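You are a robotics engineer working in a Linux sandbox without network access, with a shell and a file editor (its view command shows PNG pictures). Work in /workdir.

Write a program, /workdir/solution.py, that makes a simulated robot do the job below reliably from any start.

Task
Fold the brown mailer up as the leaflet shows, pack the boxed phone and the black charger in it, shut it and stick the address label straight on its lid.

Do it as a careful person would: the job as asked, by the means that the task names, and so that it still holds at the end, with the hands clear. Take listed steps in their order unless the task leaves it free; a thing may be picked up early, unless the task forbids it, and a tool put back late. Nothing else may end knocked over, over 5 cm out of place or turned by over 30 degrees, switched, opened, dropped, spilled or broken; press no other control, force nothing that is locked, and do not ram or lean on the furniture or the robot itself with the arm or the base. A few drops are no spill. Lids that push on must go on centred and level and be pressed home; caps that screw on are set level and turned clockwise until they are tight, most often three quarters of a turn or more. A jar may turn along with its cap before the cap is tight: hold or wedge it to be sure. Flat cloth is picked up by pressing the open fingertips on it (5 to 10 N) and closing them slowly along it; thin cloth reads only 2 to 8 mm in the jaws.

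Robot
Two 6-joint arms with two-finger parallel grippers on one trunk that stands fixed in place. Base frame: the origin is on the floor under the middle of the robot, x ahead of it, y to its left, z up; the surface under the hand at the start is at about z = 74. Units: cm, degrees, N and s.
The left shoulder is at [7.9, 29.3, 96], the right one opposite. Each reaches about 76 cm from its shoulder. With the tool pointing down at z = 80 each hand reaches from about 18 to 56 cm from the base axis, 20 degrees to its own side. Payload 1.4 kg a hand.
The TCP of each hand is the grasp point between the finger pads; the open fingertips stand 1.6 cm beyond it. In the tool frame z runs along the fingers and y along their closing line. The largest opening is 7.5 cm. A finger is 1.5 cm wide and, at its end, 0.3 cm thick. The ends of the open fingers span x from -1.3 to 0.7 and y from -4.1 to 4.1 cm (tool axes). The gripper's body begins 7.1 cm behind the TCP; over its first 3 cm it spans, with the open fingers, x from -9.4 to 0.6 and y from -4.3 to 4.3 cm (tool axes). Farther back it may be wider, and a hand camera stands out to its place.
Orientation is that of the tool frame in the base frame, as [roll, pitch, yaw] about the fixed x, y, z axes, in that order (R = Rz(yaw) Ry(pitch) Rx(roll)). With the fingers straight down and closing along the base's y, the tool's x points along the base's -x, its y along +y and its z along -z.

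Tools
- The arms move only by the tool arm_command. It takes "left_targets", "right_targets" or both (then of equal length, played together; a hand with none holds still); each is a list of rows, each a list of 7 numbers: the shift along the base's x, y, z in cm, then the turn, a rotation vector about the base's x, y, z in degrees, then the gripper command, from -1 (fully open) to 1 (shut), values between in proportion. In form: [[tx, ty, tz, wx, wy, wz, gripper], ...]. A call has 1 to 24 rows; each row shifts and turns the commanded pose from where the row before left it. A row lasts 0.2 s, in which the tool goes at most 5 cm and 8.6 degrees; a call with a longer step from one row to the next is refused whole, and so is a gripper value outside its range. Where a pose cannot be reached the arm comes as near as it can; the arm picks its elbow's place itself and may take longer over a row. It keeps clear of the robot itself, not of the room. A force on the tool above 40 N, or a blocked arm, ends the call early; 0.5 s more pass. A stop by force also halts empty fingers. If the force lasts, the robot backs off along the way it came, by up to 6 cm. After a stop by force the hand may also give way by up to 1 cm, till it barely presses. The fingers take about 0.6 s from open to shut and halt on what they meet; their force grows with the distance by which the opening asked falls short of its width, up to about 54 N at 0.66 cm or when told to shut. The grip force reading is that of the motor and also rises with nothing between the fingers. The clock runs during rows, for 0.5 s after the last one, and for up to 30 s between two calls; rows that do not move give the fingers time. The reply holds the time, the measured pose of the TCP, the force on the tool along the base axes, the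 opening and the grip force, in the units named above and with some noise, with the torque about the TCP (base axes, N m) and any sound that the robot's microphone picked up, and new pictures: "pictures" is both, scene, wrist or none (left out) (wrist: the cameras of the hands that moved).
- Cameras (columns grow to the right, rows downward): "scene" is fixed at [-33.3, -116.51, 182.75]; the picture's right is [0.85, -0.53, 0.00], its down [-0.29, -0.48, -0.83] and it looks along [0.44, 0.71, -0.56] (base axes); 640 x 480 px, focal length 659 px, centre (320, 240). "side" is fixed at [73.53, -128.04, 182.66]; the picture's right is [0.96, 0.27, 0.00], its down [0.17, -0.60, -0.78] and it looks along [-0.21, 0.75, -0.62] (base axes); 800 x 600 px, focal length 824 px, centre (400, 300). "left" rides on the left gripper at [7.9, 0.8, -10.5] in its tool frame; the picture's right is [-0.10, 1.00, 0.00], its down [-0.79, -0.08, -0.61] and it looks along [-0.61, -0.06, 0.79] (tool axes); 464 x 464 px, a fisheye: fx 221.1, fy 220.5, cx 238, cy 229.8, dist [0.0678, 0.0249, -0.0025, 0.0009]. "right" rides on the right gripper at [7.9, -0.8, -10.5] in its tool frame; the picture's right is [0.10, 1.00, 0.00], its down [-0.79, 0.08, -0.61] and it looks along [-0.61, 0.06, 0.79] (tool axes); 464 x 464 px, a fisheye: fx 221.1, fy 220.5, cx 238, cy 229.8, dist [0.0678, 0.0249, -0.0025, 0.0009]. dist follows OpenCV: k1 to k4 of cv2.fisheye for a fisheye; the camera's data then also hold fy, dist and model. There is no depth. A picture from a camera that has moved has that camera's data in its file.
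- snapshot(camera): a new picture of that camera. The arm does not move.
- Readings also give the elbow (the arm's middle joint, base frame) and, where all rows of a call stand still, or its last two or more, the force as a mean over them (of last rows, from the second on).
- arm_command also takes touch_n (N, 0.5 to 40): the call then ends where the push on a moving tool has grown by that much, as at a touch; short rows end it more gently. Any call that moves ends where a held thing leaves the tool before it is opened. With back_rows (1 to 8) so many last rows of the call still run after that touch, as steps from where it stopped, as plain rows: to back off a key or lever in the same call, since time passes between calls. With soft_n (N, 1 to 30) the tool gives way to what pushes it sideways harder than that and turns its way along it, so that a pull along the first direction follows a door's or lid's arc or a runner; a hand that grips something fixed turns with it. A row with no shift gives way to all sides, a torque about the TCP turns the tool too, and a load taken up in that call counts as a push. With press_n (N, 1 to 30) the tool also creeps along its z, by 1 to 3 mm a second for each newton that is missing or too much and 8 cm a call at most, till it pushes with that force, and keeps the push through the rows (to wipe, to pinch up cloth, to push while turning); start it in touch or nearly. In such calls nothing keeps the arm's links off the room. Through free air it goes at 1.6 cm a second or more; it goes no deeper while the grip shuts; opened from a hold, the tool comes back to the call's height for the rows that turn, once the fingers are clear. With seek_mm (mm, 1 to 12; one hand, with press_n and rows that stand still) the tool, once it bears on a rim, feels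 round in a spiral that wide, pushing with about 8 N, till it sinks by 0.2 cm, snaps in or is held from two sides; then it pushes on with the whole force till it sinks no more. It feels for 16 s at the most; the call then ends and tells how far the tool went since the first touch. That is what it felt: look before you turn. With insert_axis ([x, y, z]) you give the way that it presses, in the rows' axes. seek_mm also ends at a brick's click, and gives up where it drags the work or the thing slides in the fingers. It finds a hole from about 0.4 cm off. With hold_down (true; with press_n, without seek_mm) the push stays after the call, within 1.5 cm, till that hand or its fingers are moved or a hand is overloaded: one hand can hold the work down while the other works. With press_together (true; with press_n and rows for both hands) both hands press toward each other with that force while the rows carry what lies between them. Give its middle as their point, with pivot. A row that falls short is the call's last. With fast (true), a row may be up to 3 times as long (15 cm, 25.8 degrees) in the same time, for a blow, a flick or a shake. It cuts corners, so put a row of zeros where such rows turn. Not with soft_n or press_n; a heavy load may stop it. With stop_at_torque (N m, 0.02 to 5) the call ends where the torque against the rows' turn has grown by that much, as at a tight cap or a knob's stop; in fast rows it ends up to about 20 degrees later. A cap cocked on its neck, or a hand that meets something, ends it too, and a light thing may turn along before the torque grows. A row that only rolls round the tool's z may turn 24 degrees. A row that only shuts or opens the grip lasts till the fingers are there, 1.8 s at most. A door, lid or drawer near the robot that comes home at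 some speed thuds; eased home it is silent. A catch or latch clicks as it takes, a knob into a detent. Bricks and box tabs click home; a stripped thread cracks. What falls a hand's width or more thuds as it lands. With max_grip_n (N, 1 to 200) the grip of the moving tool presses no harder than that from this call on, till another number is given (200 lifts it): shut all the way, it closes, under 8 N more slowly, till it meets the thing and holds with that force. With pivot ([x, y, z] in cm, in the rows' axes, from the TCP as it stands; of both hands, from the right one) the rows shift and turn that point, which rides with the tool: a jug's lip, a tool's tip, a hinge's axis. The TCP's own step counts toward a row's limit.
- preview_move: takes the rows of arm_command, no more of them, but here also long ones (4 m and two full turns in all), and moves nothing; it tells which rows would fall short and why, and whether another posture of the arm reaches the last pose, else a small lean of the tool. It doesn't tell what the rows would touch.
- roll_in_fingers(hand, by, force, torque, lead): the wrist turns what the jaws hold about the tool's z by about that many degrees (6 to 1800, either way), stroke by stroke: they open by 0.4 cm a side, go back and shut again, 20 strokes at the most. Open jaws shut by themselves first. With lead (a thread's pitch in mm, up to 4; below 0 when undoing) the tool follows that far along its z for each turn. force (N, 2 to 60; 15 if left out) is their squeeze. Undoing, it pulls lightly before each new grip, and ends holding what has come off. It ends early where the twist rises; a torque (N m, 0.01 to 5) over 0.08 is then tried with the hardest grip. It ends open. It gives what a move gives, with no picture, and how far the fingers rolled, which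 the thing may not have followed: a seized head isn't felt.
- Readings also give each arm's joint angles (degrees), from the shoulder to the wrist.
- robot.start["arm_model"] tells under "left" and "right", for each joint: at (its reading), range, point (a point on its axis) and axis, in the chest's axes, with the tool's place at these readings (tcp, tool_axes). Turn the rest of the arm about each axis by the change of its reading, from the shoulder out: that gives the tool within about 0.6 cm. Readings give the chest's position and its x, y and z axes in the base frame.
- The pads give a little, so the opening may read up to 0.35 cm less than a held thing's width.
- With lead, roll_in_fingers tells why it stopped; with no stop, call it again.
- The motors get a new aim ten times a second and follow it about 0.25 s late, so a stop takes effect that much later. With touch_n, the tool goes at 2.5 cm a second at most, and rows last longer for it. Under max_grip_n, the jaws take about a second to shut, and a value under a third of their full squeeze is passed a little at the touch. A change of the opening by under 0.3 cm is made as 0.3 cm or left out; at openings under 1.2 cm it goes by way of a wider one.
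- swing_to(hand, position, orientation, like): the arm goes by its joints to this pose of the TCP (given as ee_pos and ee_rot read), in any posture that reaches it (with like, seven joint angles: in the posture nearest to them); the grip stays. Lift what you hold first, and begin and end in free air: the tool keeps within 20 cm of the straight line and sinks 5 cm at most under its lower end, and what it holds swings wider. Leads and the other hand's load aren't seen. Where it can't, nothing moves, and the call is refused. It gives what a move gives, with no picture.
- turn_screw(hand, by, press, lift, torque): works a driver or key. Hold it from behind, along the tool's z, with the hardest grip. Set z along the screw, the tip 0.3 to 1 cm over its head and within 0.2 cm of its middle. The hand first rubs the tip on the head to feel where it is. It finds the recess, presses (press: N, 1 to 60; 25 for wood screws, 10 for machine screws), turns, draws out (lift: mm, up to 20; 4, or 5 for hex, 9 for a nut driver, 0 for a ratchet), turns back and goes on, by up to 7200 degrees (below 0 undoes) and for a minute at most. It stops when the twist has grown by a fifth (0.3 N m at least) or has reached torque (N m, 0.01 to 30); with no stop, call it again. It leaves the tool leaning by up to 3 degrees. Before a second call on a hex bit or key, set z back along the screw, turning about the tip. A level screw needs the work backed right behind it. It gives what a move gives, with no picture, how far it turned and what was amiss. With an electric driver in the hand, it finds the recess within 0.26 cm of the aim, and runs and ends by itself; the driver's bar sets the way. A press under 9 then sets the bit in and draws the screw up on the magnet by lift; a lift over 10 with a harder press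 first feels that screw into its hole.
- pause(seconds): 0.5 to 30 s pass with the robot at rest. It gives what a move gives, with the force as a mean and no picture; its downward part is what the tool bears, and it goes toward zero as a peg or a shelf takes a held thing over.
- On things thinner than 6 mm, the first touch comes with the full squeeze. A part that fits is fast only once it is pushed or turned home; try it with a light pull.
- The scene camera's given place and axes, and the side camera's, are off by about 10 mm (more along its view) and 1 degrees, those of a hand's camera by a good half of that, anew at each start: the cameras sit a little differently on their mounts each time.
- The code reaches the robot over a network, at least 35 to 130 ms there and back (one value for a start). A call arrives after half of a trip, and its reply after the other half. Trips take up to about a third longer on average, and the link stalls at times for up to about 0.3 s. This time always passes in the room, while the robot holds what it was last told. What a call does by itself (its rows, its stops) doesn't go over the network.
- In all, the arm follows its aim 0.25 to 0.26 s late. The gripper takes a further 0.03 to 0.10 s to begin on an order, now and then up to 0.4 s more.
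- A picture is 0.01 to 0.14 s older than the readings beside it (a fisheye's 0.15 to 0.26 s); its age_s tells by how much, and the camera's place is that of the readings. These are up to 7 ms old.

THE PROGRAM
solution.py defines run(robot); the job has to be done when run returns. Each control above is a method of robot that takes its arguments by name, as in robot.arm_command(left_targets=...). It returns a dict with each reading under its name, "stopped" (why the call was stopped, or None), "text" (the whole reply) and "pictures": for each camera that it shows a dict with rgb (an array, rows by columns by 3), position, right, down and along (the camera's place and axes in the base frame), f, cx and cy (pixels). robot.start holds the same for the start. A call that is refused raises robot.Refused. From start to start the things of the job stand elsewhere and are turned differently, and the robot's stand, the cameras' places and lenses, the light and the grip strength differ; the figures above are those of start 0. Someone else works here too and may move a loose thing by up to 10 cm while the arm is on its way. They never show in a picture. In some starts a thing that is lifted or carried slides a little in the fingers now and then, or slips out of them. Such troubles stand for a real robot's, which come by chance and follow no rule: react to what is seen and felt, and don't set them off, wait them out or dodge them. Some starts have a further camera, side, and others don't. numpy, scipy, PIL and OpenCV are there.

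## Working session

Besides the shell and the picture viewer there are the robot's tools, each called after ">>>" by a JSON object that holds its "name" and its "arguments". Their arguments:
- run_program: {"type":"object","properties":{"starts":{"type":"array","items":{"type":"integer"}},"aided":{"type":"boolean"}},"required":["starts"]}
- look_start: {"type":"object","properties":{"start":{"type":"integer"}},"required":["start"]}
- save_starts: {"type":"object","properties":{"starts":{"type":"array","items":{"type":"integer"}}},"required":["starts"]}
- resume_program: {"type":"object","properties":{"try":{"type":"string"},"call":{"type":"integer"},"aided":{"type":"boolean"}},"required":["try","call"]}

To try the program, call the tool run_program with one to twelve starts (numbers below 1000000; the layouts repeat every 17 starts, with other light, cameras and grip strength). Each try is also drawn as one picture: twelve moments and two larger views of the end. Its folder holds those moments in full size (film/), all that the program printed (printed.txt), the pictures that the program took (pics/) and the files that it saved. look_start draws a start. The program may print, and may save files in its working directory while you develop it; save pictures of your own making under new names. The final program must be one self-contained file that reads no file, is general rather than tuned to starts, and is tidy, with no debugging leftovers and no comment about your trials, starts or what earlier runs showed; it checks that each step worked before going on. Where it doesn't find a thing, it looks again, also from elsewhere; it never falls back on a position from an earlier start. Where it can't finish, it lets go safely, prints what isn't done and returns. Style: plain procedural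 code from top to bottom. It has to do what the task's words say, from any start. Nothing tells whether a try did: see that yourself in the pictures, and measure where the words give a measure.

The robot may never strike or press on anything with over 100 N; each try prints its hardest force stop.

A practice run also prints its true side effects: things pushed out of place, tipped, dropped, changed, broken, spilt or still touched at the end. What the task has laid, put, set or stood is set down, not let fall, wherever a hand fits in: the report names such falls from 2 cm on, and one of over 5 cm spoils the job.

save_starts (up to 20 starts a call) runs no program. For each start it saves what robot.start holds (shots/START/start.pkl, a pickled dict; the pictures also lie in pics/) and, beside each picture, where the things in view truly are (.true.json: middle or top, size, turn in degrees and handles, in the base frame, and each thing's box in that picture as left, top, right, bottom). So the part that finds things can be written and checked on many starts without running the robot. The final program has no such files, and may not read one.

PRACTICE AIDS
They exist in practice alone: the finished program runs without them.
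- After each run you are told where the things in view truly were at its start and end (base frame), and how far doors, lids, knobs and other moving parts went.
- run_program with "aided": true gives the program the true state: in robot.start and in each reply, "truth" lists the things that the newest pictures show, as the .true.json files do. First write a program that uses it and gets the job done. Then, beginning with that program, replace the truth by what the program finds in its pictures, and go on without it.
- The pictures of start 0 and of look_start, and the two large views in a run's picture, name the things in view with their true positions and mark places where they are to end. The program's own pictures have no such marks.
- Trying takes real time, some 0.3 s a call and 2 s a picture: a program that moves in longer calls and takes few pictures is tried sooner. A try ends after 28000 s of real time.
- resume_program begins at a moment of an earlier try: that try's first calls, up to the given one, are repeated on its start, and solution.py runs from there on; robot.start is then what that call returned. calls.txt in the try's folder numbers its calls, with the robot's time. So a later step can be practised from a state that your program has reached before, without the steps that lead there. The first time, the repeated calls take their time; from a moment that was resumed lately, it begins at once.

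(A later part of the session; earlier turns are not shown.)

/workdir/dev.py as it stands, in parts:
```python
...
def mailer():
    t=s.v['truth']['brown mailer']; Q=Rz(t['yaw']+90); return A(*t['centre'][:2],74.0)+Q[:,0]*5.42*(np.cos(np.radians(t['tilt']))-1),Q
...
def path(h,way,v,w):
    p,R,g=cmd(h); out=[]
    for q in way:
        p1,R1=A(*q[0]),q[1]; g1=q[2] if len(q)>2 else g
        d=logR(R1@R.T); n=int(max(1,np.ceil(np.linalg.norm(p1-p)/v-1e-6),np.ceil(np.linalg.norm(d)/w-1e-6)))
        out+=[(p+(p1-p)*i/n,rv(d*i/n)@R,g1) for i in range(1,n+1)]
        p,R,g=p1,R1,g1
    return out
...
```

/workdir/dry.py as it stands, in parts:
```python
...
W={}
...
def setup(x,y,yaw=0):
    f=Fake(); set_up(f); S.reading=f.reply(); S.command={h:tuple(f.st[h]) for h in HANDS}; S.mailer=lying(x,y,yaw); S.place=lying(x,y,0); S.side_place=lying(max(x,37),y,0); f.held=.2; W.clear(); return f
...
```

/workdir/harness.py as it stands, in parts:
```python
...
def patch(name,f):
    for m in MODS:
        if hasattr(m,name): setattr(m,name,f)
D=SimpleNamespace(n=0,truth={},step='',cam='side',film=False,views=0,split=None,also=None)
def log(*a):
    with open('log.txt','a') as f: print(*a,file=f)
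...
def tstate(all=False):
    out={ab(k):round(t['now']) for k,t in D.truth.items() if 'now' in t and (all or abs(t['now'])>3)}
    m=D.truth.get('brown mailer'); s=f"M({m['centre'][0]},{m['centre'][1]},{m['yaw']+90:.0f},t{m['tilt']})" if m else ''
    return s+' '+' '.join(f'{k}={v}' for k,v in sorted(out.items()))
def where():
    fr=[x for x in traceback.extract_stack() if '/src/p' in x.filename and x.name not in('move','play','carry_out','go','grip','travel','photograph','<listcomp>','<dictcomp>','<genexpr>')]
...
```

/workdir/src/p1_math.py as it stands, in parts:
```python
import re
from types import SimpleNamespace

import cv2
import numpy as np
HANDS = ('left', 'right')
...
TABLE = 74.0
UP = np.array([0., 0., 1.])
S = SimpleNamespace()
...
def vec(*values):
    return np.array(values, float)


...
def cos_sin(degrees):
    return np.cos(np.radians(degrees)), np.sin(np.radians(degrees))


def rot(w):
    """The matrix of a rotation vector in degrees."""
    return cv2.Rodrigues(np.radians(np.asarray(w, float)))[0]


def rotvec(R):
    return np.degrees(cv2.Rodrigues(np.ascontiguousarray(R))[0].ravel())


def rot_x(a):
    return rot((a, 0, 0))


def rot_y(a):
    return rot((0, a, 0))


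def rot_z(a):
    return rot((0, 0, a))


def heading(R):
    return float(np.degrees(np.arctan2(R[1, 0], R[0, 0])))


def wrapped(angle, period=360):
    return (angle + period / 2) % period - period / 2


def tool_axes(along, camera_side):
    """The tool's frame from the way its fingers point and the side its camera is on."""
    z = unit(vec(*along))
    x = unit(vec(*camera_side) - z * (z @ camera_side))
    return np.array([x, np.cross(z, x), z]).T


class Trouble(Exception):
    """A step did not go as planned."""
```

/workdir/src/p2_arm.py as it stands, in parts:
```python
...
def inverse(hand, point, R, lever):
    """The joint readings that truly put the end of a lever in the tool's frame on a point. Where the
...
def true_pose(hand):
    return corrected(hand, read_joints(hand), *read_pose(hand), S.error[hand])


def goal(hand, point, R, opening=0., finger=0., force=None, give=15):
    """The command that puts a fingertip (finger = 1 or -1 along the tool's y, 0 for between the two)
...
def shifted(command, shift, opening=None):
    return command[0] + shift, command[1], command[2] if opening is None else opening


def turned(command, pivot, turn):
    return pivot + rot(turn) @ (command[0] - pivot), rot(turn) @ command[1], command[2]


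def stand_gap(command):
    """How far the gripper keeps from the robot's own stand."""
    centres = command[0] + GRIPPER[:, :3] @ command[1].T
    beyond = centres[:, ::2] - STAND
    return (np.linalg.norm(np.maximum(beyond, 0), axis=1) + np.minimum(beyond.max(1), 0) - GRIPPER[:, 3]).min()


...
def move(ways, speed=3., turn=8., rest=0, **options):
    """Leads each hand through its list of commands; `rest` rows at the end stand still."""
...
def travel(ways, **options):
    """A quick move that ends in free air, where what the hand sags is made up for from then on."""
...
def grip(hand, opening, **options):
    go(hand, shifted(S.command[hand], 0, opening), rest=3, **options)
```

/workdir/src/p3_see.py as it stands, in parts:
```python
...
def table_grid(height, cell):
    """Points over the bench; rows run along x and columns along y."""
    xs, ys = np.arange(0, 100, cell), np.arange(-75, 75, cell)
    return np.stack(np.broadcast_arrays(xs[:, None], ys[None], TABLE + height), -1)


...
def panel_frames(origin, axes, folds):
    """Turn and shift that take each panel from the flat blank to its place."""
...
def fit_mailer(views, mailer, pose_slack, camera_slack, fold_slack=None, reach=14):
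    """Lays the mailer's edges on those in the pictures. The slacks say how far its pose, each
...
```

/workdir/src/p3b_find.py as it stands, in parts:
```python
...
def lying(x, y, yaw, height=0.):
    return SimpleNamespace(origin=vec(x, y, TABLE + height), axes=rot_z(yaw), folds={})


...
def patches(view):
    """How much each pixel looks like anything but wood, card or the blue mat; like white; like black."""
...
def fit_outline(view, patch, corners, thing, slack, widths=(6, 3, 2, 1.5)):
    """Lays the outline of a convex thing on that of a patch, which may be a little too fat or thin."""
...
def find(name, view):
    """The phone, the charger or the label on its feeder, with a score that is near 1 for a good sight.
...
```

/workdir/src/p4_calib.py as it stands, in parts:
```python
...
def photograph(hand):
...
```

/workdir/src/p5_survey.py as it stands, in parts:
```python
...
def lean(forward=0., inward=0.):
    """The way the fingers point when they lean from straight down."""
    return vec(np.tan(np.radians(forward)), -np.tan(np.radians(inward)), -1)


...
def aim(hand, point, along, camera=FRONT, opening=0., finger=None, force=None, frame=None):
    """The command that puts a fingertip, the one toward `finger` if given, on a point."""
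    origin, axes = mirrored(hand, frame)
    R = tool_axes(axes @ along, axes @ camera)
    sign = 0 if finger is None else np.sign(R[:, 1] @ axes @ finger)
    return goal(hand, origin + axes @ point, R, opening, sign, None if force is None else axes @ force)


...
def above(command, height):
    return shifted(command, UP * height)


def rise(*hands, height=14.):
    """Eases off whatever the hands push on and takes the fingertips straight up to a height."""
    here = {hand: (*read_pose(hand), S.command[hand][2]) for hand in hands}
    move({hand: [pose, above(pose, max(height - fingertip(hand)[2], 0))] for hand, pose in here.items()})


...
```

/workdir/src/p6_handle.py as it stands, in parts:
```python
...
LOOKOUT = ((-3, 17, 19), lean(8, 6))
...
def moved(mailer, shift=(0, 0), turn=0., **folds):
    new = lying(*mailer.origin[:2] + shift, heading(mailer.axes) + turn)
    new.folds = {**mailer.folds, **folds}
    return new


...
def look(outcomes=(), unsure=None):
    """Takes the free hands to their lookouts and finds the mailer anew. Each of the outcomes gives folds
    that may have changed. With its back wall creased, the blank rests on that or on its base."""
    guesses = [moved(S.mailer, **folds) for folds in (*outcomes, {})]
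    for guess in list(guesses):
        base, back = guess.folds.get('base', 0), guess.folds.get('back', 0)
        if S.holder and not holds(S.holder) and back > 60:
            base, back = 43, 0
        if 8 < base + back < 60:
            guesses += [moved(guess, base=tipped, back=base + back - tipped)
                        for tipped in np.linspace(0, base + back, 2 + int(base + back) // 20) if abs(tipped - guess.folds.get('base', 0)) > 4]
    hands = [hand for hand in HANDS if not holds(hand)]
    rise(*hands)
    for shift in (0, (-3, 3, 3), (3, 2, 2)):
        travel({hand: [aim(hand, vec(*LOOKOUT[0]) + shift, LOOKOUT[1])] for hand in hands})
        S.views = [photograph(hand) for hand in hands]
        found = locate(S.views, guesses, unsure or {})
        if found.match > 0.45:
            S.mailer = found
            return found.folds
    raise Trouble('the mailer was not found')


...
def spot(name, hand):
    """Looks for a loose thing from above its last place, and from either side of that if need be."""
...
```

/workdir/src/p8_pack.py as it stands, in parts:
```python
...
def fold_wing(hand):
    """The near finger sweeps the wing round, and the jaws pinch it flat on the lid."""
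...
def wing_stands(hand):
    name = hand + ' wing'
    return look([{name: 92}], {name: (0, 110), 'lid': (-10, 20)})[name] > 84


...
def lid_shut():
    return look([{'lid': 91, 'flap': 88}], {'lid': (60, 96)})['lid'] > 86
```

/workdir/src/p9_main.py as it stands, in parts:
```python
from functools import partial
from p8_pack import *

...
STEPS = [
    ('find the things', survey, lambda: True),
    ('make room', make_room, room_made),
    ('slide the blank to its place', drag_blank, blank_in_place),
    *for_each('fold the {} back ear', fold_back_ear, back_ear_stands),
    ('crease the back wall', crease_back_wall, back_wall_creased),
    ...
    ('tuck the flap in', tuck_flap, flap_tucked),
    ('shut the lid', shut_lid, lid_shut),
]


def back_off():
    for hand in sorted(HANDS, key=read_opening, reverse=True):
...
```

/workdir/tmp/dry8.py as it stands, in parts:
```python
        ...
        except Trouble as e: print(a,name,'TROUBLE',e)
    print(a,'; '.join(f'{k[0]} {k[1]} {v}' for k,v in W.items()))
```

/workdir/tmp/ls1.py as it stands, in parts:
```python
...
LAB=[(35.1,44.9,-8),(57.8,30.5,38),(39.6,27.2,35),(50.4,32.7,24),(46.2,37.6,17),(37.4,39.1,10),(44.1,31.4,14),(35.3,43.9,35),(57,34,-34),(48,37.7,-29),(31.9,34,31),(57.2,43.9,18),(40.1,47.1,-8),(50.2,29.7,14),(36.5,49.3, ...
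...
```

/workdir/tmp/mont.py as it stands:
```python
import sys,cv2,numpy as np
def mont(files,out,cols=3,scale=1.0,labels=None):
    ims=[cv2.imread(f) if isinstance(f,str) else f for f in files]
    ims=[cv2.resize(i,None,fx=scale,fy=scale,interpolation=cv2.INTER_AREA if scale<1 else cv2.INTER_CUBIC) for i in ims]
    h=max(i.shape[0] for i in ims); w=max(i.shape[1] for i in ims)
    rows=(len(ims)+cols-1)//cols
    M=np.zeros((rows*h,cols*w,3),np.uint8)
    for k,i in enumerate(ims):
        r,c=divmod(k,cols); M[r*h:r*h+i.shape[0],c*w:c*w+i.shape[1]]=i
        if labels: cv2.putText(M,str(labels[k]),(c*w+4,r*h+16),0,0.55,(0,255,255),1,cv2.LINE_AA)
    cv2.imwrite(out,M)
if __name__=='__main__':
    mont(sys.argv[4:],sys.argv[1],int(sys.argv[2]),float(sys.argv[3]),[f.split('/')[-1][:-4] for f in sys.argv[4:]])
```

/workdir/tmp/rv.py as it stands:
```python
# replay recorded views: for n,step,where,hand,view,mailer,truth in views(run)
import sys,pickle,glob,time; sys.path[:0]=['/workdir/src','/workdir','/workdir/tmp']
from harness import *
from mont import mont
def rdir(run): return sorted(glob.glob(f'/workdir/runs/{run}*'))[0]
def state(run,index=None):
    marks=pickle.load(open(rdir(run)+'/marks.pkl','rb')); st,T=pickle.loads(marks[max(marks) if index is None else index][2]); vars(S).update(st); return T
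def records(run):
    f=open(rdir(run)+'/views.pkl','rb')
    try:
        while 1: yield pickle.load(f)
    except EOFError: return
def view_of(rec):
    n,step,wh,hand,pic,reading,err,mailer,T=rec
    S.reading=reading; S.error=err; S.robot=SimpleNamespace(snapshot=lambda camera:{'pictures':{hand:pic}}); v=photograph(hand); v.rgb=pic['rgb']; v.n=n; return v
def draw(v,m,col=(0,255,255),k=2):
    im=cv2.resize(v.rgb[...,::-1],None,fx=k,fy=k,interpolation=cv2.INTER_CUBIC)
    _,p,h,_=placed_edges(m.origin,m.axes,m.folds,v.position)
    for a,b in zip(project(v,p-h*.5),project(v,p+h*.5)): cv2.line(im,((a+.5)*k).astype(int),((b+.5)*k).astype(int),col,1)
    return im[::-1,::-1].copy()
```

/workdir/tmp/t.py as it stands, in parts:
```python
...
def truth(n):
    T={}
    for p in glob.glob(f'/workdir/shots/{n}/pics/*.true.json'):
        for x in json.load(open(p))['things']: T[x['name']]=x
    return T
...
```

```bash
cd /workdir; ls runs | sed -n 79,140p | tr '\n' ' '; python - <<'E'
import sys; sys.path[:0]=['/workdir/tmp']
from rv import *
WALL=[58,53,53,63,64,51,48,63,54,58,49,62,62,60,64,56,54]
for d in sorted(glob.glob('/workdir/runs/*/marks.pkl')):
    name=d.split('/')[-2]; n=int(name.split('start')[1])%17
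    try:
        state(name); w=S.wood
    except Exception as e: continue
    cols=np.flatnonzero(w[20:60].sum(0)>=12)-75
    print(name,n,WALL[n],cols.max(),w[20:60].sum(0)[75+WALL[n]-4:75+WALL[n]+5],S.things['label'].origin,round(heading(S.things['label'].axes)))
E
```

```text
080_start18 080_start21 080_start25 080_start28 080_start31 080_start33 081_start34 081_start36 081_start37 081_start39 082_start34 083_start19 083_start34 084_start19 085_start19 085_start34 086_start34 087_start19 088_start19 089_start19 090_start19 091_start19 092_start19 093_start19 094_start19 095_start19 096_start19 097_start19 098_start19 099_start19 100_start19 101_start19 102_start19 103_start19 104_start19 105_start19 106_start19 083_start19 2 53 54 [35 35 35 34 34 34  0  0  0] [39.82 27.27 81.5 ] 35
083_start34 0 58 59 [19 20 28 34 34 30  0  0  0] [35.5  44.86 81.5 ] -8
084_start19 2 53 54 [35 35 35 34 34 34  0  0  0] [39.82 27.27 81.5 ] 35
085_start19 2 53 54 [36 36 35 35 34 34  0  0  0] [39.76 27.38 81.5 ] 35
085_start34 0 58 59 [18 18 25 34 34 33  0  0  0] [35.46 44.93 81.5 ] -8
087_start19 2 53 54 [36 36 35 35 34 34  0  0  0] [39.76 27.38 81.5 ] 35
088_start19 2 53 54 [36 36 35 35 34 34  0  0  0] [39.76 27.38 81.5 ] 35
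089_start19 2 53 54 [36 36 35 35 34 34  0  0  0] [39.76 27.38 81.5 ] 35
090_start19 2 53 54 [36 36 35 35 34 34  0  0  0] [39.76 27.38 81.5 ] 35
091_start19 2 53 54 [36 36 35 35 34 34  0  0  0] [39.76 27.38 81.5 ] 35
093_start19 2 53 54 [36 36 35 35 34 34  0  0  0] [39.76 27.38 81.5 ] 35
094_start19 2 53 54 [36 36 35 35 34 34  0  0  0] [39.76 27.38 81.5 ] 35
095_start19 2 53 54 [36 36 35 35 34 34  0  0  0] [39.76 27.38 81.5 ] 35
096_start19 2 53 54 [36 36 35 35 34 34  0  0  0] [39.76 27.38 81.5 ] 35
097_start19 2 53 54 [36 36 35 35 34 34  0  0  0] [39.76 27.38 81.5 ] 35
098_start19 2 53 54 [36 36 35 35 34 34  0  0  0] [39.76 27.38 81.5 ] 35
099_start19 2 53 54 [36 36 35 35 34 34  0  0  0] [39.76 27.38 81.5 ] 35
100_start19 2 53 54 [36 36 35 35 34 34  0  0  0] [39.76 27.38 81.5 ] 35
101_start19 2 53 54 [36 36 35 35 34 34  0  0  0] [39.76 27.38 81.5 ] 35
102_start19 2 53 54 [36 36 35 35 34 34  0  0  0] [39.76 27.38 81.5 ] 35
103_start19 2 53 54 [36 36 35 35 34 34  0  0  0] [39.76 27.38 81.5 ] 35
104_start19 2 53 54 [36 36 35 35 34 34  0  0  0] [39.76 27.38 81.5 ] 35
105_start19 2 53 54 [36 36 35 35 34 34  0  0  0] [39.76 27.38 81.5 ] 35
106_start19 2 53 54 [36 36 35 35 34 34  0  0  0] [39.76 27.38 81.5 ] 35
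```

```bash
cd /workdir; cat > src/p8b_label.py <<'E'
from p8_pack import *


# ---------------------------------------------------------------- the label
# The label's near end sticks out from the feeder. The left hand takes it there, with the fingers
# lying along the label, and can lay it down only while they point to the right of straight ahead.

TAB = 3.07
HINGE = TAB - SIZE['label'][0] / 2
LAYING_HEADING = -27


def label_pose(label, opening=0., ahead=0., lift=0., twist=0.):
    """The left fingertips on the label's near end, which they bend up."""
    camera, turn, tilt = S.label_grasp
    c, s = cos_sin(tilt)
    point = label.origin + label.axes @ (HINGE - 1.5 * c + ahead, -2, 1.5 * s + lift)
    R = label.axes @ rot_x(twist) @ rot_y(tilt) @ rot_z(turn) @ tool_axes(BACK, camera)
    return goal('left', point, R, opening, give=4)


def room_left(command):
    """How far the left hand keeps from its joints' limits, the stand and the wall at the bench's end."""
    q = inverse('left', *command[:2], np.zeros(3))[0] + S.error['left'][:6]
    low, high = S.arm['left'].limits
    wall = table_grid(0, 1.)[0, S.wood[20:60].sum(0) > 12, 1].max() - 1
    reach = max((command[0] + GRIPPER[:, :3] @ command[1].T)[:, 1] + GRIPPER[:, 3])
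    return min(min(q - low) / 3, min(high - q) / 3, stand_gap(command), wall - reach)


def choose_label_grasp():
    """(side of the camera, turn, tilt) of the grasp that leaves the arm the most room."""
    label, merits = S.things['label'], {}
    for S.label_grasp in product((IN, OUT), (0, 8, 15, 22, 30, 40), (38, 45, 52)):
        try:
            room = min(room_left(label_pose(label, ahead=-3)), room_left(label_pose(label, lift=1, twist=-16)))
        except Trouble:
            continue
        merits[S.label_grasp] = min(room, 4) - 0.04 * abs(S.label_grasp[1] - 15) - 0.08 * S.label_grasp[2]
    if not merits:
        raise Trouble('the label lies out of reach')
    S.label_grasp = max(merits, key=merits.get)


def turn_box():
    """Both hands squeeze the box by its sides and slide it to where the label can be laid on it."""
    def squeeze(gap, push=0.):
        return {hand: [aim(hand, (0, WIDTH + 0.4 + gap, 3.3), lean(15, 32), force=vec(0, -push, 0))] for hand in HANDS}

    spot('label', 'left')
    choose_label_grasp()
    start = vec(*S.mailer.origin[:2], heading(S.mailer.axes))
    end = vec(44, np.clip(start[1] + 3, -6, 3), LAYING_HEADING - S.label_grasp[1])
    travel({hand: [above(pose, 10), pose] for hand, (pose,) in squeeze(2.5).items()})
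    move(squeeze(0), speed=1)
    for pose in np.linspace(start, end, 9):
        S.mailer.origin, S.mailer.axes = vec(*pose[:2], TABLE), rot_z(pose[2])
        move(squeeze(0, 7), speed=1, turn=4)
    move(squeeze(2.5), speed=1)


def box_turned():
    return lid_shut() and abs(heading(S.mailer.axes) + S.label_grasp[1] - LAYING_HEADING) < 10


def take_label():
    """Pinches the label's free end and peels it off the feeder with a twist."""
    label = spot('label', 'left')
    for _ in range(4):
        choose_label_grasp()
        travel({'left': [label_pose(label, 4.5, -1, 10), label_pose(label, 4.5, -3, 3)]})
        seen = find('label', photograph('left'))
        if seen.score < 0.4:
            rise('left', height=20)
            seen = spot('label', 'left')
        change = np.linalg.norm(seen.origin - label.origin)
        label = S.things['label'] = seen
        if change < 1.5 and true_pose('left')[0][2] < TABLE + 15:
            break
    travel({'left': [label_pose(label, 4.5, -3, -0.4)]})
    go('left', label_pose(label, 4.5, 0, -0.4), speed=1, rest=1)
    grip('left', 0, max_grip_n=200)
    for twist in (-4, -8, -12, -16):
        go('left', label_pose(label, 0, 0.1, 0.8, twist), speed=0.7, rest=1)
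    go('left', label_pose(label, 0, 0.3, 3, -8), label_pose(label, 0, 0.3, 8), speed=1.5)


def over_lid(u, v, height, push=0.):
    return aim('right', (u, v, HEIGHT + height), lean(-4, 18), OUT, force=-UP * push)


def lid_face(view):
    """The middle of the lid's top, as this very picture shows it."""
    box, _ = fit_mailer([view], S.mailer, vec(0.6, 0.6, 0.4, 1.5, 1.5, 2), np.full(6, 1e-3), {'lid': 1.5, 'back': 1.5})
    if box.match < 0.4:
        raise Trouble('the lid was not found')
    R, t = (frames[NAMES.index('lid')] for frames in panel_frames(box.origin, box.axes, box.folds))
    return SimpleNamespace(origin=t + R @ (LID_U + LID_LENGTH / 2, 0, -CARD / 2), axes=R @ rot_y(180))


def see_label(guess, bend):
    """The label near a guess, its near end bent up by so many degrees."""
    view, (length, width, _), (c, s) = photograph('right'), SIZE['label'], cos_sin(bend)
    corners = np.array([(u, v, z) for v in (-width / 2, width / 2)
                        for u, z in ((HINGE - TAB * c, TAB * s), (HINGE, 0), (length / 2, 0))])
    starts = [SimpleNamespace(origin=guess.origin + guess.axes @ (u, v, 0), axes=guess.axes)
              for u in (0, -1, 1) for v in (0, -1.2, 1.2)]
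    fits = [fit_outline(view, patches(view)[1], corners, start, vec(1, 1, 0.7, 4, 6, 5)) for start in starts]
    return max(fits, key=lambda fit: fit.match)


def stick_label():
    """The right camera guides the label onto the lid. The right fingertips then pin it there,
    for its glue holds on to the left hand's lower finger."""
    def off_lid(height):
        return SimpleNamespace(origin=lid.origin + lid.axes @ (0, -1, height), axes=lid.axes)

    travel({'right': [over_lid(1.8, 0, 12), over_lid(1.8, 0, 7)]})
    lid = lid_face(photograph('right'))
    aimed, bend = off_lid(3), S.label_grasp[2] - 10
    waiting = SimpleNamespace(origin=aimed.origin + lid.axes @ (0, 12, 0), axes=lid.axes)
    travel({'left': [label_pose(waiting, lift=6), label_pose(waiting), label_pose(aimed)]})
    label = SimpleNamespace(origin=aimed.origin - UP * 0.3, axes=aimed.axes @ rot_y(-10 * 0 + 10))
    for height in (2, 1.2, 1.2, 1.2):
        label = see_label(label, bend)
        print('LAB', label.match, label.seen, (label.origin - lid.origin) @ lid.axes, rotvec(lid.axes.T @ label.axes))
        if label.match < 0.5:
            raise Trouble('the label is not in the fingers')
        shift = off_lid(height).origin - label.origin
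        turn = lid.axes @ (rotvec(label.axes.T @ lid.axes) * (0.7, 0, 1))
        go('left', shifted(turned(S.command['left'], label.origin, turn), shift), speed=1, rest=2)
        label.origin, label.axes = label.origin + shift, rot(turn) @ label.axes
    go('left', above(S.command['left'], -1.1), speed=0.4, rest=1)
    go('right', over_lid(1.8, -1, 1.5), over_lid(1.8, -1, 0), over_lid(1.8, -1, 0, 9), speed=0.6, rest=3)
    grip('left', 1.5)
    go('left', shifted(S.command['left'], lid.axes[:, 0] * -3), speed=0.5, rest=1)
    go('left', shifted(S.command['left'], lid.axes[:, 0] * -1 + UP * 7), speed=1.5)
    travel({'left': [aim('left', *OUTLOOKS[-1], frame=ROOM)]})
    for u, v in ((1.8, -1), (-3, -1), (-3, 2), (2.5, 2), (2.5, -4), (-3, -4)):
        go('right', over_lid(u, v, 2), over_lid(u, v, 0), over_lid(u, v, 0, 8), speed=1, rest=2)
        go('right', over_lid(u, v, 0), over_lid(u, v, 2), speed=1.5)


def label_stuck():
    travel({'right': [over_lid(0, 0, 9)]})
    lid = lid_face(photograph('right'))
    label = see_label(SimpleNamespace(origin=lid.origin + lid.axes @ (0, -1, 0), axes=lid.axes), 0)
    print('LAB', label.match, label.seen, (label.origin - lid.origin) @ lid.axes, rotvec(lid.axes.T @ label.axes))
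    return label.match > 0.5
E
python - <<'E'
import re
p='/workdir/src/p1_math.py'; s=open(p).read()
s=s.replace("import re\nfrom types","import re\nfrom functools import partial\nfrom itertools import product\nfrom types"); open(p,'w').write(s)
p='/workdir/src/p9_main.py'; s=open(p).read()
s=s.replace("from functools import partial\nfrom p8_pack import *","from p8b_label import *")
s=s.replace("""    ('shut the lid', shut_lid, lid_shut),
""","""    ('shut the lid', shut_lid, lid_shut),
    ('turn the box', turn_box, box_turned),
    ('take the label', take_label, lambda: True),
    ('stick the label on', stick_label, label_stuck),
"""); open(p,'w').write(s)
E
cat > tmp/ls3.py <<'E'
import sys; sys.path[:0]=['/workdir','/workdir/tmp']
from ls1 import *
patch('spot',lambda n,h:S.things[n]); 
def fnd(n,v): t=S.things[n]; t.score=1; return t
patch('find',fnd)
patch('lid_face',lambda v:SimpleNamespace(origin=S.mailer.origin+UP*6.6,axes=S.mailer.axes))
def sl(g,b): g.match=g.seen=1; return g
patch('see_label',sl)
import p8b_label; p8b_label.print=lambda *a:None
for n,((x,y,yaw),wall) in enumerate(zip(LAB,WALL)):
    f=setup(38,(-10,2,-4)[n%3]); f.held=0; S.things={'label':lying(x,y,yaw,7.5)}; S.wood=table_grid(0,1.)[...,1]<=wall+1
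    S.mailer.folds.update(lid=91,back=90,flap=88)
    try:
        for name,act,check in M.STEPS[18:]: act(); check()
    except Trouble as e: print(n,name,'TROUBLE',e)
    L=S.things['label']
    print(n,S.label_grasp,round(min(room_left(label_pose(L,ahead=-3)),room_left(label_pose(L,lift=1,twist=-16))),1),'; '.join(f'{k[0]} {k[1]} {v}' for k,v in W.items()))
E
python tmp/ls3.py
```

```text
0 ((0, -1, 0), 15, 52) 2.5 label_pose:19 l lean 20.0; squeeze:48 l lean 6.8; look:62 l rowreach 5.0; look:64 l lean 10.9; look:64 l rowreach 3.8; stick_label:135 hands 0.3
1 turn the box TROUBLE the left hand cannot reach [53. 18. 93.]
1 ((0, 1, 0), 15, 38) 11.5 label_pose:19 l lean 40.9; squeeze:48 l lean 3.5; look:62 l rowreach 14.8; look:64 l lean 10.7
2 turn the box TROUBLE the left hand cannot reach [53. 14. 93.]
2 ((0, 1, 0), 15, 38) 8.0 label_pose:19 l lean 55.0; squeeze:48 l lean 4.6; look:62 l rowreach 5.2; look:64 l lean 11.6
3 ((0, 1, 0), 15, 38) 12.9 label_pose:19 l lean 30.0; squeeze:48 l lean 6.8; look:62 l rowreach 5.0; look:64 l lean 10.9; look:64 l rowreach 3.8
4 turn the box TROUBLE the left hand cannot reach [53. 18. 93.]
4 ((0, 1, 0), 15, 38) 8.9 label_pose:19 l lean 13.0; squeeze:48 l lean 3.5; look:62 l rowreach 14.8; look:64 l lean 10.7
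5 turn the box TROUBLE the left hand cannot reach [55.  6. 77.]
5 ((0, 1, 0), 30, 38) 4.3 label_pose:19 l lean 9.1; squeeze:48 l lean 17.8
6 ((0, 1, 0), 15, 38) 9.0 label_pose:19 l lean 27.4; squeeze:48 l lean 6.8; look:62 l rowreach 5.0; look:64 l lean 10.9; look:64 l rowreach 3.8
7 turn the box TROUBLE the left hand cannot reach [53. 18. 93.]
7 ((0, 1, 0), 15, 38) 4.8 label_pose:19 l lean 30.6; squeeze:48 l lean 3.5; look:62 l rowreach 14.8; look:64 l lean 10.7
8 turn the box TROUBLE the left hand cannot reach [53. 14. 93.]
8 ((0, -1, 0), 15, 38) 4.5 label_pose:19 l lean 10.7; squeeze:48 l lean 4.6; look:62 l rowreach 5.2; look:64 l lean 11.6
9 ((0, -1, 0), 15, 38) 5.8 label_pose:19 l lean 13.0; squeeze:48 l lean 6.8; look:62 l rowreach 5.0; look:64 l lean 10.9; look:64 l rowreach 3.8
10 turn the box TROUBLE the left hand cannot reach [55. 16. 93.]
10 ((0, 1, 0), 22, 38) 4.6 label_pose:19 l lean 54.0; squeeze:48 l lean 9.4; look:62 l rowreach 5.4; look:64 l lean 13.9
11 turn the box TROUBLE the left hand cannot reach [53. 14. 93.]
11 ((0, -1, 0), 15, 38) 4.1 squeeze:48 l lean 4.6; look:62 l rowreach 5.2; look:64 l lean 11.6
12 ((0, -1, 0), 15, 38) 4.3 label_pose:19 l lean 8.4; squeeze:48 l lean 6.8; look:62 l rowreach 5.0; look:64 l lean 10.9; look:64 l rowreach 3.8
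13 turn the box TROUBLE the left hand cannot reach [53. 18. 93.]
13 ((0, 1, 0), 15, 38) 14.1 label_pose:19 l lean 23.8; squeeze:48 l lean 3.5; look:62 l rowreach 14.8; look:64 l lean 10.7
14 turn the box TROUBLE the left hand cannot reach [53. 14. 93.]
14 ((0, -1, 0), 15, 52) 3.9 label_pose:19 l lean 21.0; squeeze:48 l lean 4.6; look:62 l rowreach 5.2; look:64 l lean 11.6
15 ((0, 1, 0), 15, 38) 9.4 label_pose:19 l lean 29.2; squeeze:48 l lean 6.8; look:62 l rowreach 5.0; look:64 l lean 10.9; look:64 l rowreach 3.8
16 turn the box TROUBLE the left hand cannot reach [53.  7. 77.]
16 ((0, 1, 0), 40, 52) 4.9 label_pose:19 l lean 13.8; squeeze:48 l lean 16.8
```

```bash
cd /workdir; python - <<'E'
p='/workdir/src/p8b_label.py'; s=open(p).read()
s=s.replace("""        return {hand: [aim(hand, (0, WIDTH + 0.4 + gap, 3.3), lean(15, 32), force=vec(0, -push, 0))] for hand in HANDS}
""","""        return {hand: [aim(hand, (0, WIDTH + 0.4 + gap, 3.3), lean(15 - 0.6 * side * heading(S.mailer.axes), 32),
                           force=vec(0, -push, 0))] for hand, side in SIDE.items()}
""")
s=s.replace("(0, 8, 15, 22, 30, 40)","(0, 8, 15, 22, 30)").replace("- 0.04 * abs(S.label_grasp[1] - 15)","- 0.08 * abs(S.label_grasp[1] - 15)")
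open(p,'w').write(s)
p='/workdir/src/p6_handle.py'; s=open(p).read()
s=s.replace("""    rise(*hands)
    for shift in (0, (-3, 3, 3), (3, 2, 2)):
        travel({hand: [aim(hand, vec(*LOOKOUT[0]) + shift, LOOKOUT[1])] for hand in hands})
""","""    square = lying(np.clip(S.mailer.origin[0], 32, 41), S.mailer.origin[1], 0)
    rise(*hands)
    for shift in (0, (-3, 3, 3), (3, 2, 2)):
        travel({hand: [aim(hand, vec(*LOOKOUT[0]) + shift, LOOKOUT[1], frame=square)] for hand in hands})
""")
open(p,'w').write(s)
E
python tmp/ls3.py | sed 's/label_pose:19 l lean [0-9.]*;//'
```

```text
0 ((0, -1, 0), 15, 52) 2.5  stick_label:136 hands 0.3
1 ((0, 1, 0), 15, 38) 11.5  stick_label:119 hands 2.5; stick_label:119 arms 3.1; stick_label:123 hands 1.2; stick_label:123 arms 4.1
2 ((0, 1, 0), 15, 38) 8.0 label_pose:19 l lean 48.1
3 ((0, 1, 0), 15, 38) 12.9 label_pose:19 l lean 21.7
4 ((0, 1, 0), 15, 38) 8.9 label_pose:19 l lean 1.8
5 ((0, 1, 0), 15, 52) 4.0 label_pose:19 l lean 9.1
6 ((0, 1, 0), 15, 38) 9.0 label_pose:19 l lean 14.5
7 ((0, 1, 0), 15, 38) 4.8 label_pose:19 l lean 21.1
8 ((0, -1, 0), 15, 38) 4.5 label_pose:19 l lean 10.7
9 ((0, -1, 0), 15, 38) 5.8 label_pose:19 l lean 13.0
10 ((0, 1, 0), 15, 38) 3.6 label_pose:19 l lean 47.7
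11 ((0, -1, 0), 15, 38) 4.1 
12 ((0, -1, 0), 15, 38) 4.3 label_pose:19 l lean 8.4
13 ((0, 1, 0), 15, 38) 14.1 label_pose:19 l lean 8.1
14 ((0, -1, 0), 15, 52) 3.9  stick_label:136 hands 0.4
15 ((0, 1, 0), 15, 38) 9.4 label_pose:19 l lean 18.9
16 ((0, -1, 0), 0, 52) 3.5  stick_label:135 hands 0.0; stick_label:136 hands 0.7; stick_label:137 hands 0.2
```

```bash
cd /workdir; python - <<'E'
p='/workdir/src/p8b_label.py'; s=open(p).read()
s=s.replace("""    travel({'right': [over_lid(1.8, 0, 12), over_lid(1.8, 0, 7)]})
    lid = lid_face(photograph('right'))
    aimed, bend = off_lid(3), S.label_grasp[2] - 10
    waiting = SimpleNamespace(origin=aimed.origin + lid.axes @ (0, 12, 0), axes=lid.axes)
    travel({'left': [label_pose(waiting, lift=6), label_pose(waiting), label_pose(aimed)]})
""","""    waiting = moved(S.mailer, S.mailer.axes[:2, 1] * 12)
    travel({'left': [label_pose(waiting, lift=HEIGHT + 9)]})
    travel({'right': [over_lid(1.8, 0, 12), over_lid(1.8, 0, 7)]})
    lid = lid_face(photograph('right'))
    aimed, bend = off_lid(3), S.label_grasp[2] - 10
    travel({'left': [label_pose(waiting, lift=HEIGHT + 3), label_pose(aimed)]})
""").replace("rot_y(-10 * 0 + 10)","rot_y(10)").replace("print('LAB'","log('LAB'")
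s=s.replace("from p8_pack import *\n","from p8_pack import *\ndef log(*a): print(*a, file=open('log.txt','a'))\n")
open(p,'w').write(s)
p='/workdir/harness.py'; s=open(p).read()
s=s.replace("""    return s+' '+' '.join(f'{k}={v}' for k,v in sorted(out.items()))
""","""    if D.step in('take the label','stick the label on'):
        l=D.truth.get('address label'); f=D.truth.get('label feeder',{}); a=m['yaw']+90
        rel=(vec(*l['centre'])-m['centre'])@rot_z(a)
        return s+f" lid={out.get('lid')} L{l['centre']} rel{rel[:2].round(1)} yaw{wrapped(l['yaw']+90-a):.0f} t{l['tilt']} z{l['foot_top_z']} fd{f.get('centre')}"
    return s+' '+' '.join(f'{k}={v}' for k,v in sorted(out.items()))
""")
open(p,'w').write(s)
E
python tmp/ls3.py | sed 's/label_pose:[0-9]* l lean [0-9.]*;\?//' | head -3
cat > solution.py <<'E'
import sys; sys.path.insert(0,'/workdir')
import harness, pickle
from harness import *
def lead():
    D.film=False; fold_wing('left'); wing_stands('left')
def run(robot): harness.run(robot, film=(18,19,20), resume='098_start19', lead=lead)
E
```

```text
Traceback (most recent call last):
  File "/workdir/tmp/ls3.py", line 14, in <module>
    for name,act,check in M.STEPS[18:]: act(); check()
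                                        ~~~^^
  File "/workdir/src/p8b_label.py", line 129, in stick_label
    log('LAB', label.match, label.seen, (label.origin - lid.origin) @ lid.axes, rotvec(lid.axes.T @ label.axes))
    ~~~^^^^^^^^^^^^^^^^^^^^^^^^^^^^^^^^^^^^^^^^^^^^^^^^^^^^^^^^^^^^^^^^^^^^^^^^^^^^^^^^^^^^^^^^^^^^^^^^^^^^^^^^^
  File "/workdir/src/p8b_label.py", line 2, in log
    def log(*a): print(*a, file=open('log.txt','a'))
                 ~~~~~^^^^^^^^^^^^^^^^^^^^^^^^^^^^^^
TypeError: <lambda>() got an unexpected keyword argument 'file'
```

>>> {"name": "resume_program", "arguments": {"try": "098_start19", "call": 614, "aided": true}}

```text
start 19: the program ran to its end; ended at 939 s after 158 calls; force stops 0; side effects: none; picture: runs/107_start19/film.png
truly, at the start (base frame, cm): brown mailer middle [29.8, 4.7, 74.1], turned -93.0 degrees; boxed phone middle [43.1, -32.0, 74.8], turned 93.0 degrees; brown mailer inside top [30.2, 4.7, 74.3], turned -93.0 degrees; black charger middle [24.7, -30.6, 75.0], turned 38.0 degrees; address label middle [39.6, 27.2, 81.5], turned -55.0 degrees; brown mailer right inner wall middle [28.8, -15.5, 74.1], turned to 0.0 degrees (shut 90.0, open 0.0); brown mailer right wall top middle [29.0, -12.0, 74.1], turned to 0.0 degrees (shut 90.0, open 0.0); brown mailer right back ear middle [37.7, -7.6, 74.1], turned to 0.0 degrees (shut 90.0, open 0.0); brown mailer front wall middle [21.1, 5.1, 74.1], turned to 0.0 degrees (shut 90.0, open 0.0); brown mailer right outer wall middle [29.2, -8.4, 74.1], turned to -0.0 degrees (shut 90.0, open 0.0); brown mailer right lid wing middle [46.4, -7.2, 74.1], turned to 0.0 degrees (shut 90.0, open 0.0); brown mailer left front ear middle [21.8, 17.0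, 74.1], turned to -0.0 degrees (shut 90.0, open 0.0); brown mailer left outer wall middle [30.4, 17.8, 74.1], turned to -0.0 degrees (shut 90.0, open 0.0); brown mailer back wall middle [38.4, 4.3, 74.1], turned to -0.0 degrees (shut 90.0, open 0.0); brown mailer right front ear middle [20.7, -6.8, 74.1], turned to -0.0 degrees (shut 90.0, open 0.0); brown mailer left wall top middle [30.5, 21.4, 74.1], turned to 0.0 degrees (shut 90.0, open 0.0)
truly, at the end (base frame, cm): brown mailer middle [43.6, -1.2, 74.1], turned -130.0 degrees; address label middle [42.8, -2.2, 80.6], turned -129.0 degrees; brown mailer lid middle [43.6, -1.2, 80.4], turned to 91.5 degrees (shut 90.0, open 0.0); brown mailer right wall top middle [37.5, -8.5, 80.7], turned to 80.3 degrees (shut 90.0, open 0.0); brown mailer tuck flap middle [39.7, 2.1, 77.3], turned to 88.1 degrees (shut 90.0, open 0.0); brown mailer left wall top middle [49.8, 6.1, 80.7], turned to 81.2 degrees (shut 90.0, open 0.0); brown mailer front wall middle [39.5, 2.3, 77.4], turned to 89.3 degrees (shut 90.0, open 0.0); brown mailer back wall middle [47.7, -4.7, 77.4], turned to 91.0 degrees (shut 90.0, open 0.0); brown mailer right lid wing middle [38.2, -7.8, 78.0], turned to 92.7 degrees (shut 90.0, open 0.0); brown mailer right inner wall middle [37.7, -8.2, 77.6], turned to 99.0 degrees (shut 90.0, open 0.0); brown mailer right outer wall middle [37.2, -8.7, 77.4], turned to 89.7 degrees (shut 90.0, open 0.0); brown mailer left inner wall middle [49.5, 5.8, 77.6], turned to 98.1 degrees (shut 90.0, open 0.0); brown mailer left outer wall middle [50.0, 6.3, 77.4], turned to 89.6 degrees (shut 90.0, open 0.0); label feeder middle [42.6, 29.3, 77.7], turned -55.0 degrees; leaflet middle [71.9, 3.4, 87.3], turned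 -87.0 degrees
truly, parts that move: brown mailer right inner wall turns from 90 (shut) to 0 (open) degrees: 0 at the start, 0 to 99.2 on the way, 99 at the end; brown mailer right wall top turns from 90 (shut) to 0 (open) degrees: 0 at the start, 0 to 80.3 on the way, 80.3 at the end; brown mailer right back ear turns from 90 (shut) to 0 (open) degrees: 0 at the start, 0 to 0 on the way, 0 at the end; brown mailer front wall turns from 90 (shut) to 0 (open) degrees: 0 at the start, 0 to 89.6 on the way, 89.3 at the end; brown mailer right outer wall turns from 90 (shut) to 0 (open) degrees: -0 at the start, -0 to 90.4 on the way, 89.7 at the end; brown mailer right lid wing turns from 90 (shut) to 0 (open) degrees: 0 at the start, 0 to 92.8 on the way, 92.7 at the end; brown mailer left front ear turns from 90 (shut) to 0 (open) degrees: -0 at the start, -0 to -0 on the way, -0 at the end; brown mailer left outer wall turns from 90 (shut) to 0 (open) degrees: -0 at the start, -0 to 90.4 on the way, 89.6 at the end
end stick the label on M(43.6,-1.2,-40,t0) lid=None L[42.8, -2.2, 80.6] rel[ 0.  -1.3] yaw1 t3 z[80.4, 80.8] fd[42.6, 29.3, 77.7]
```

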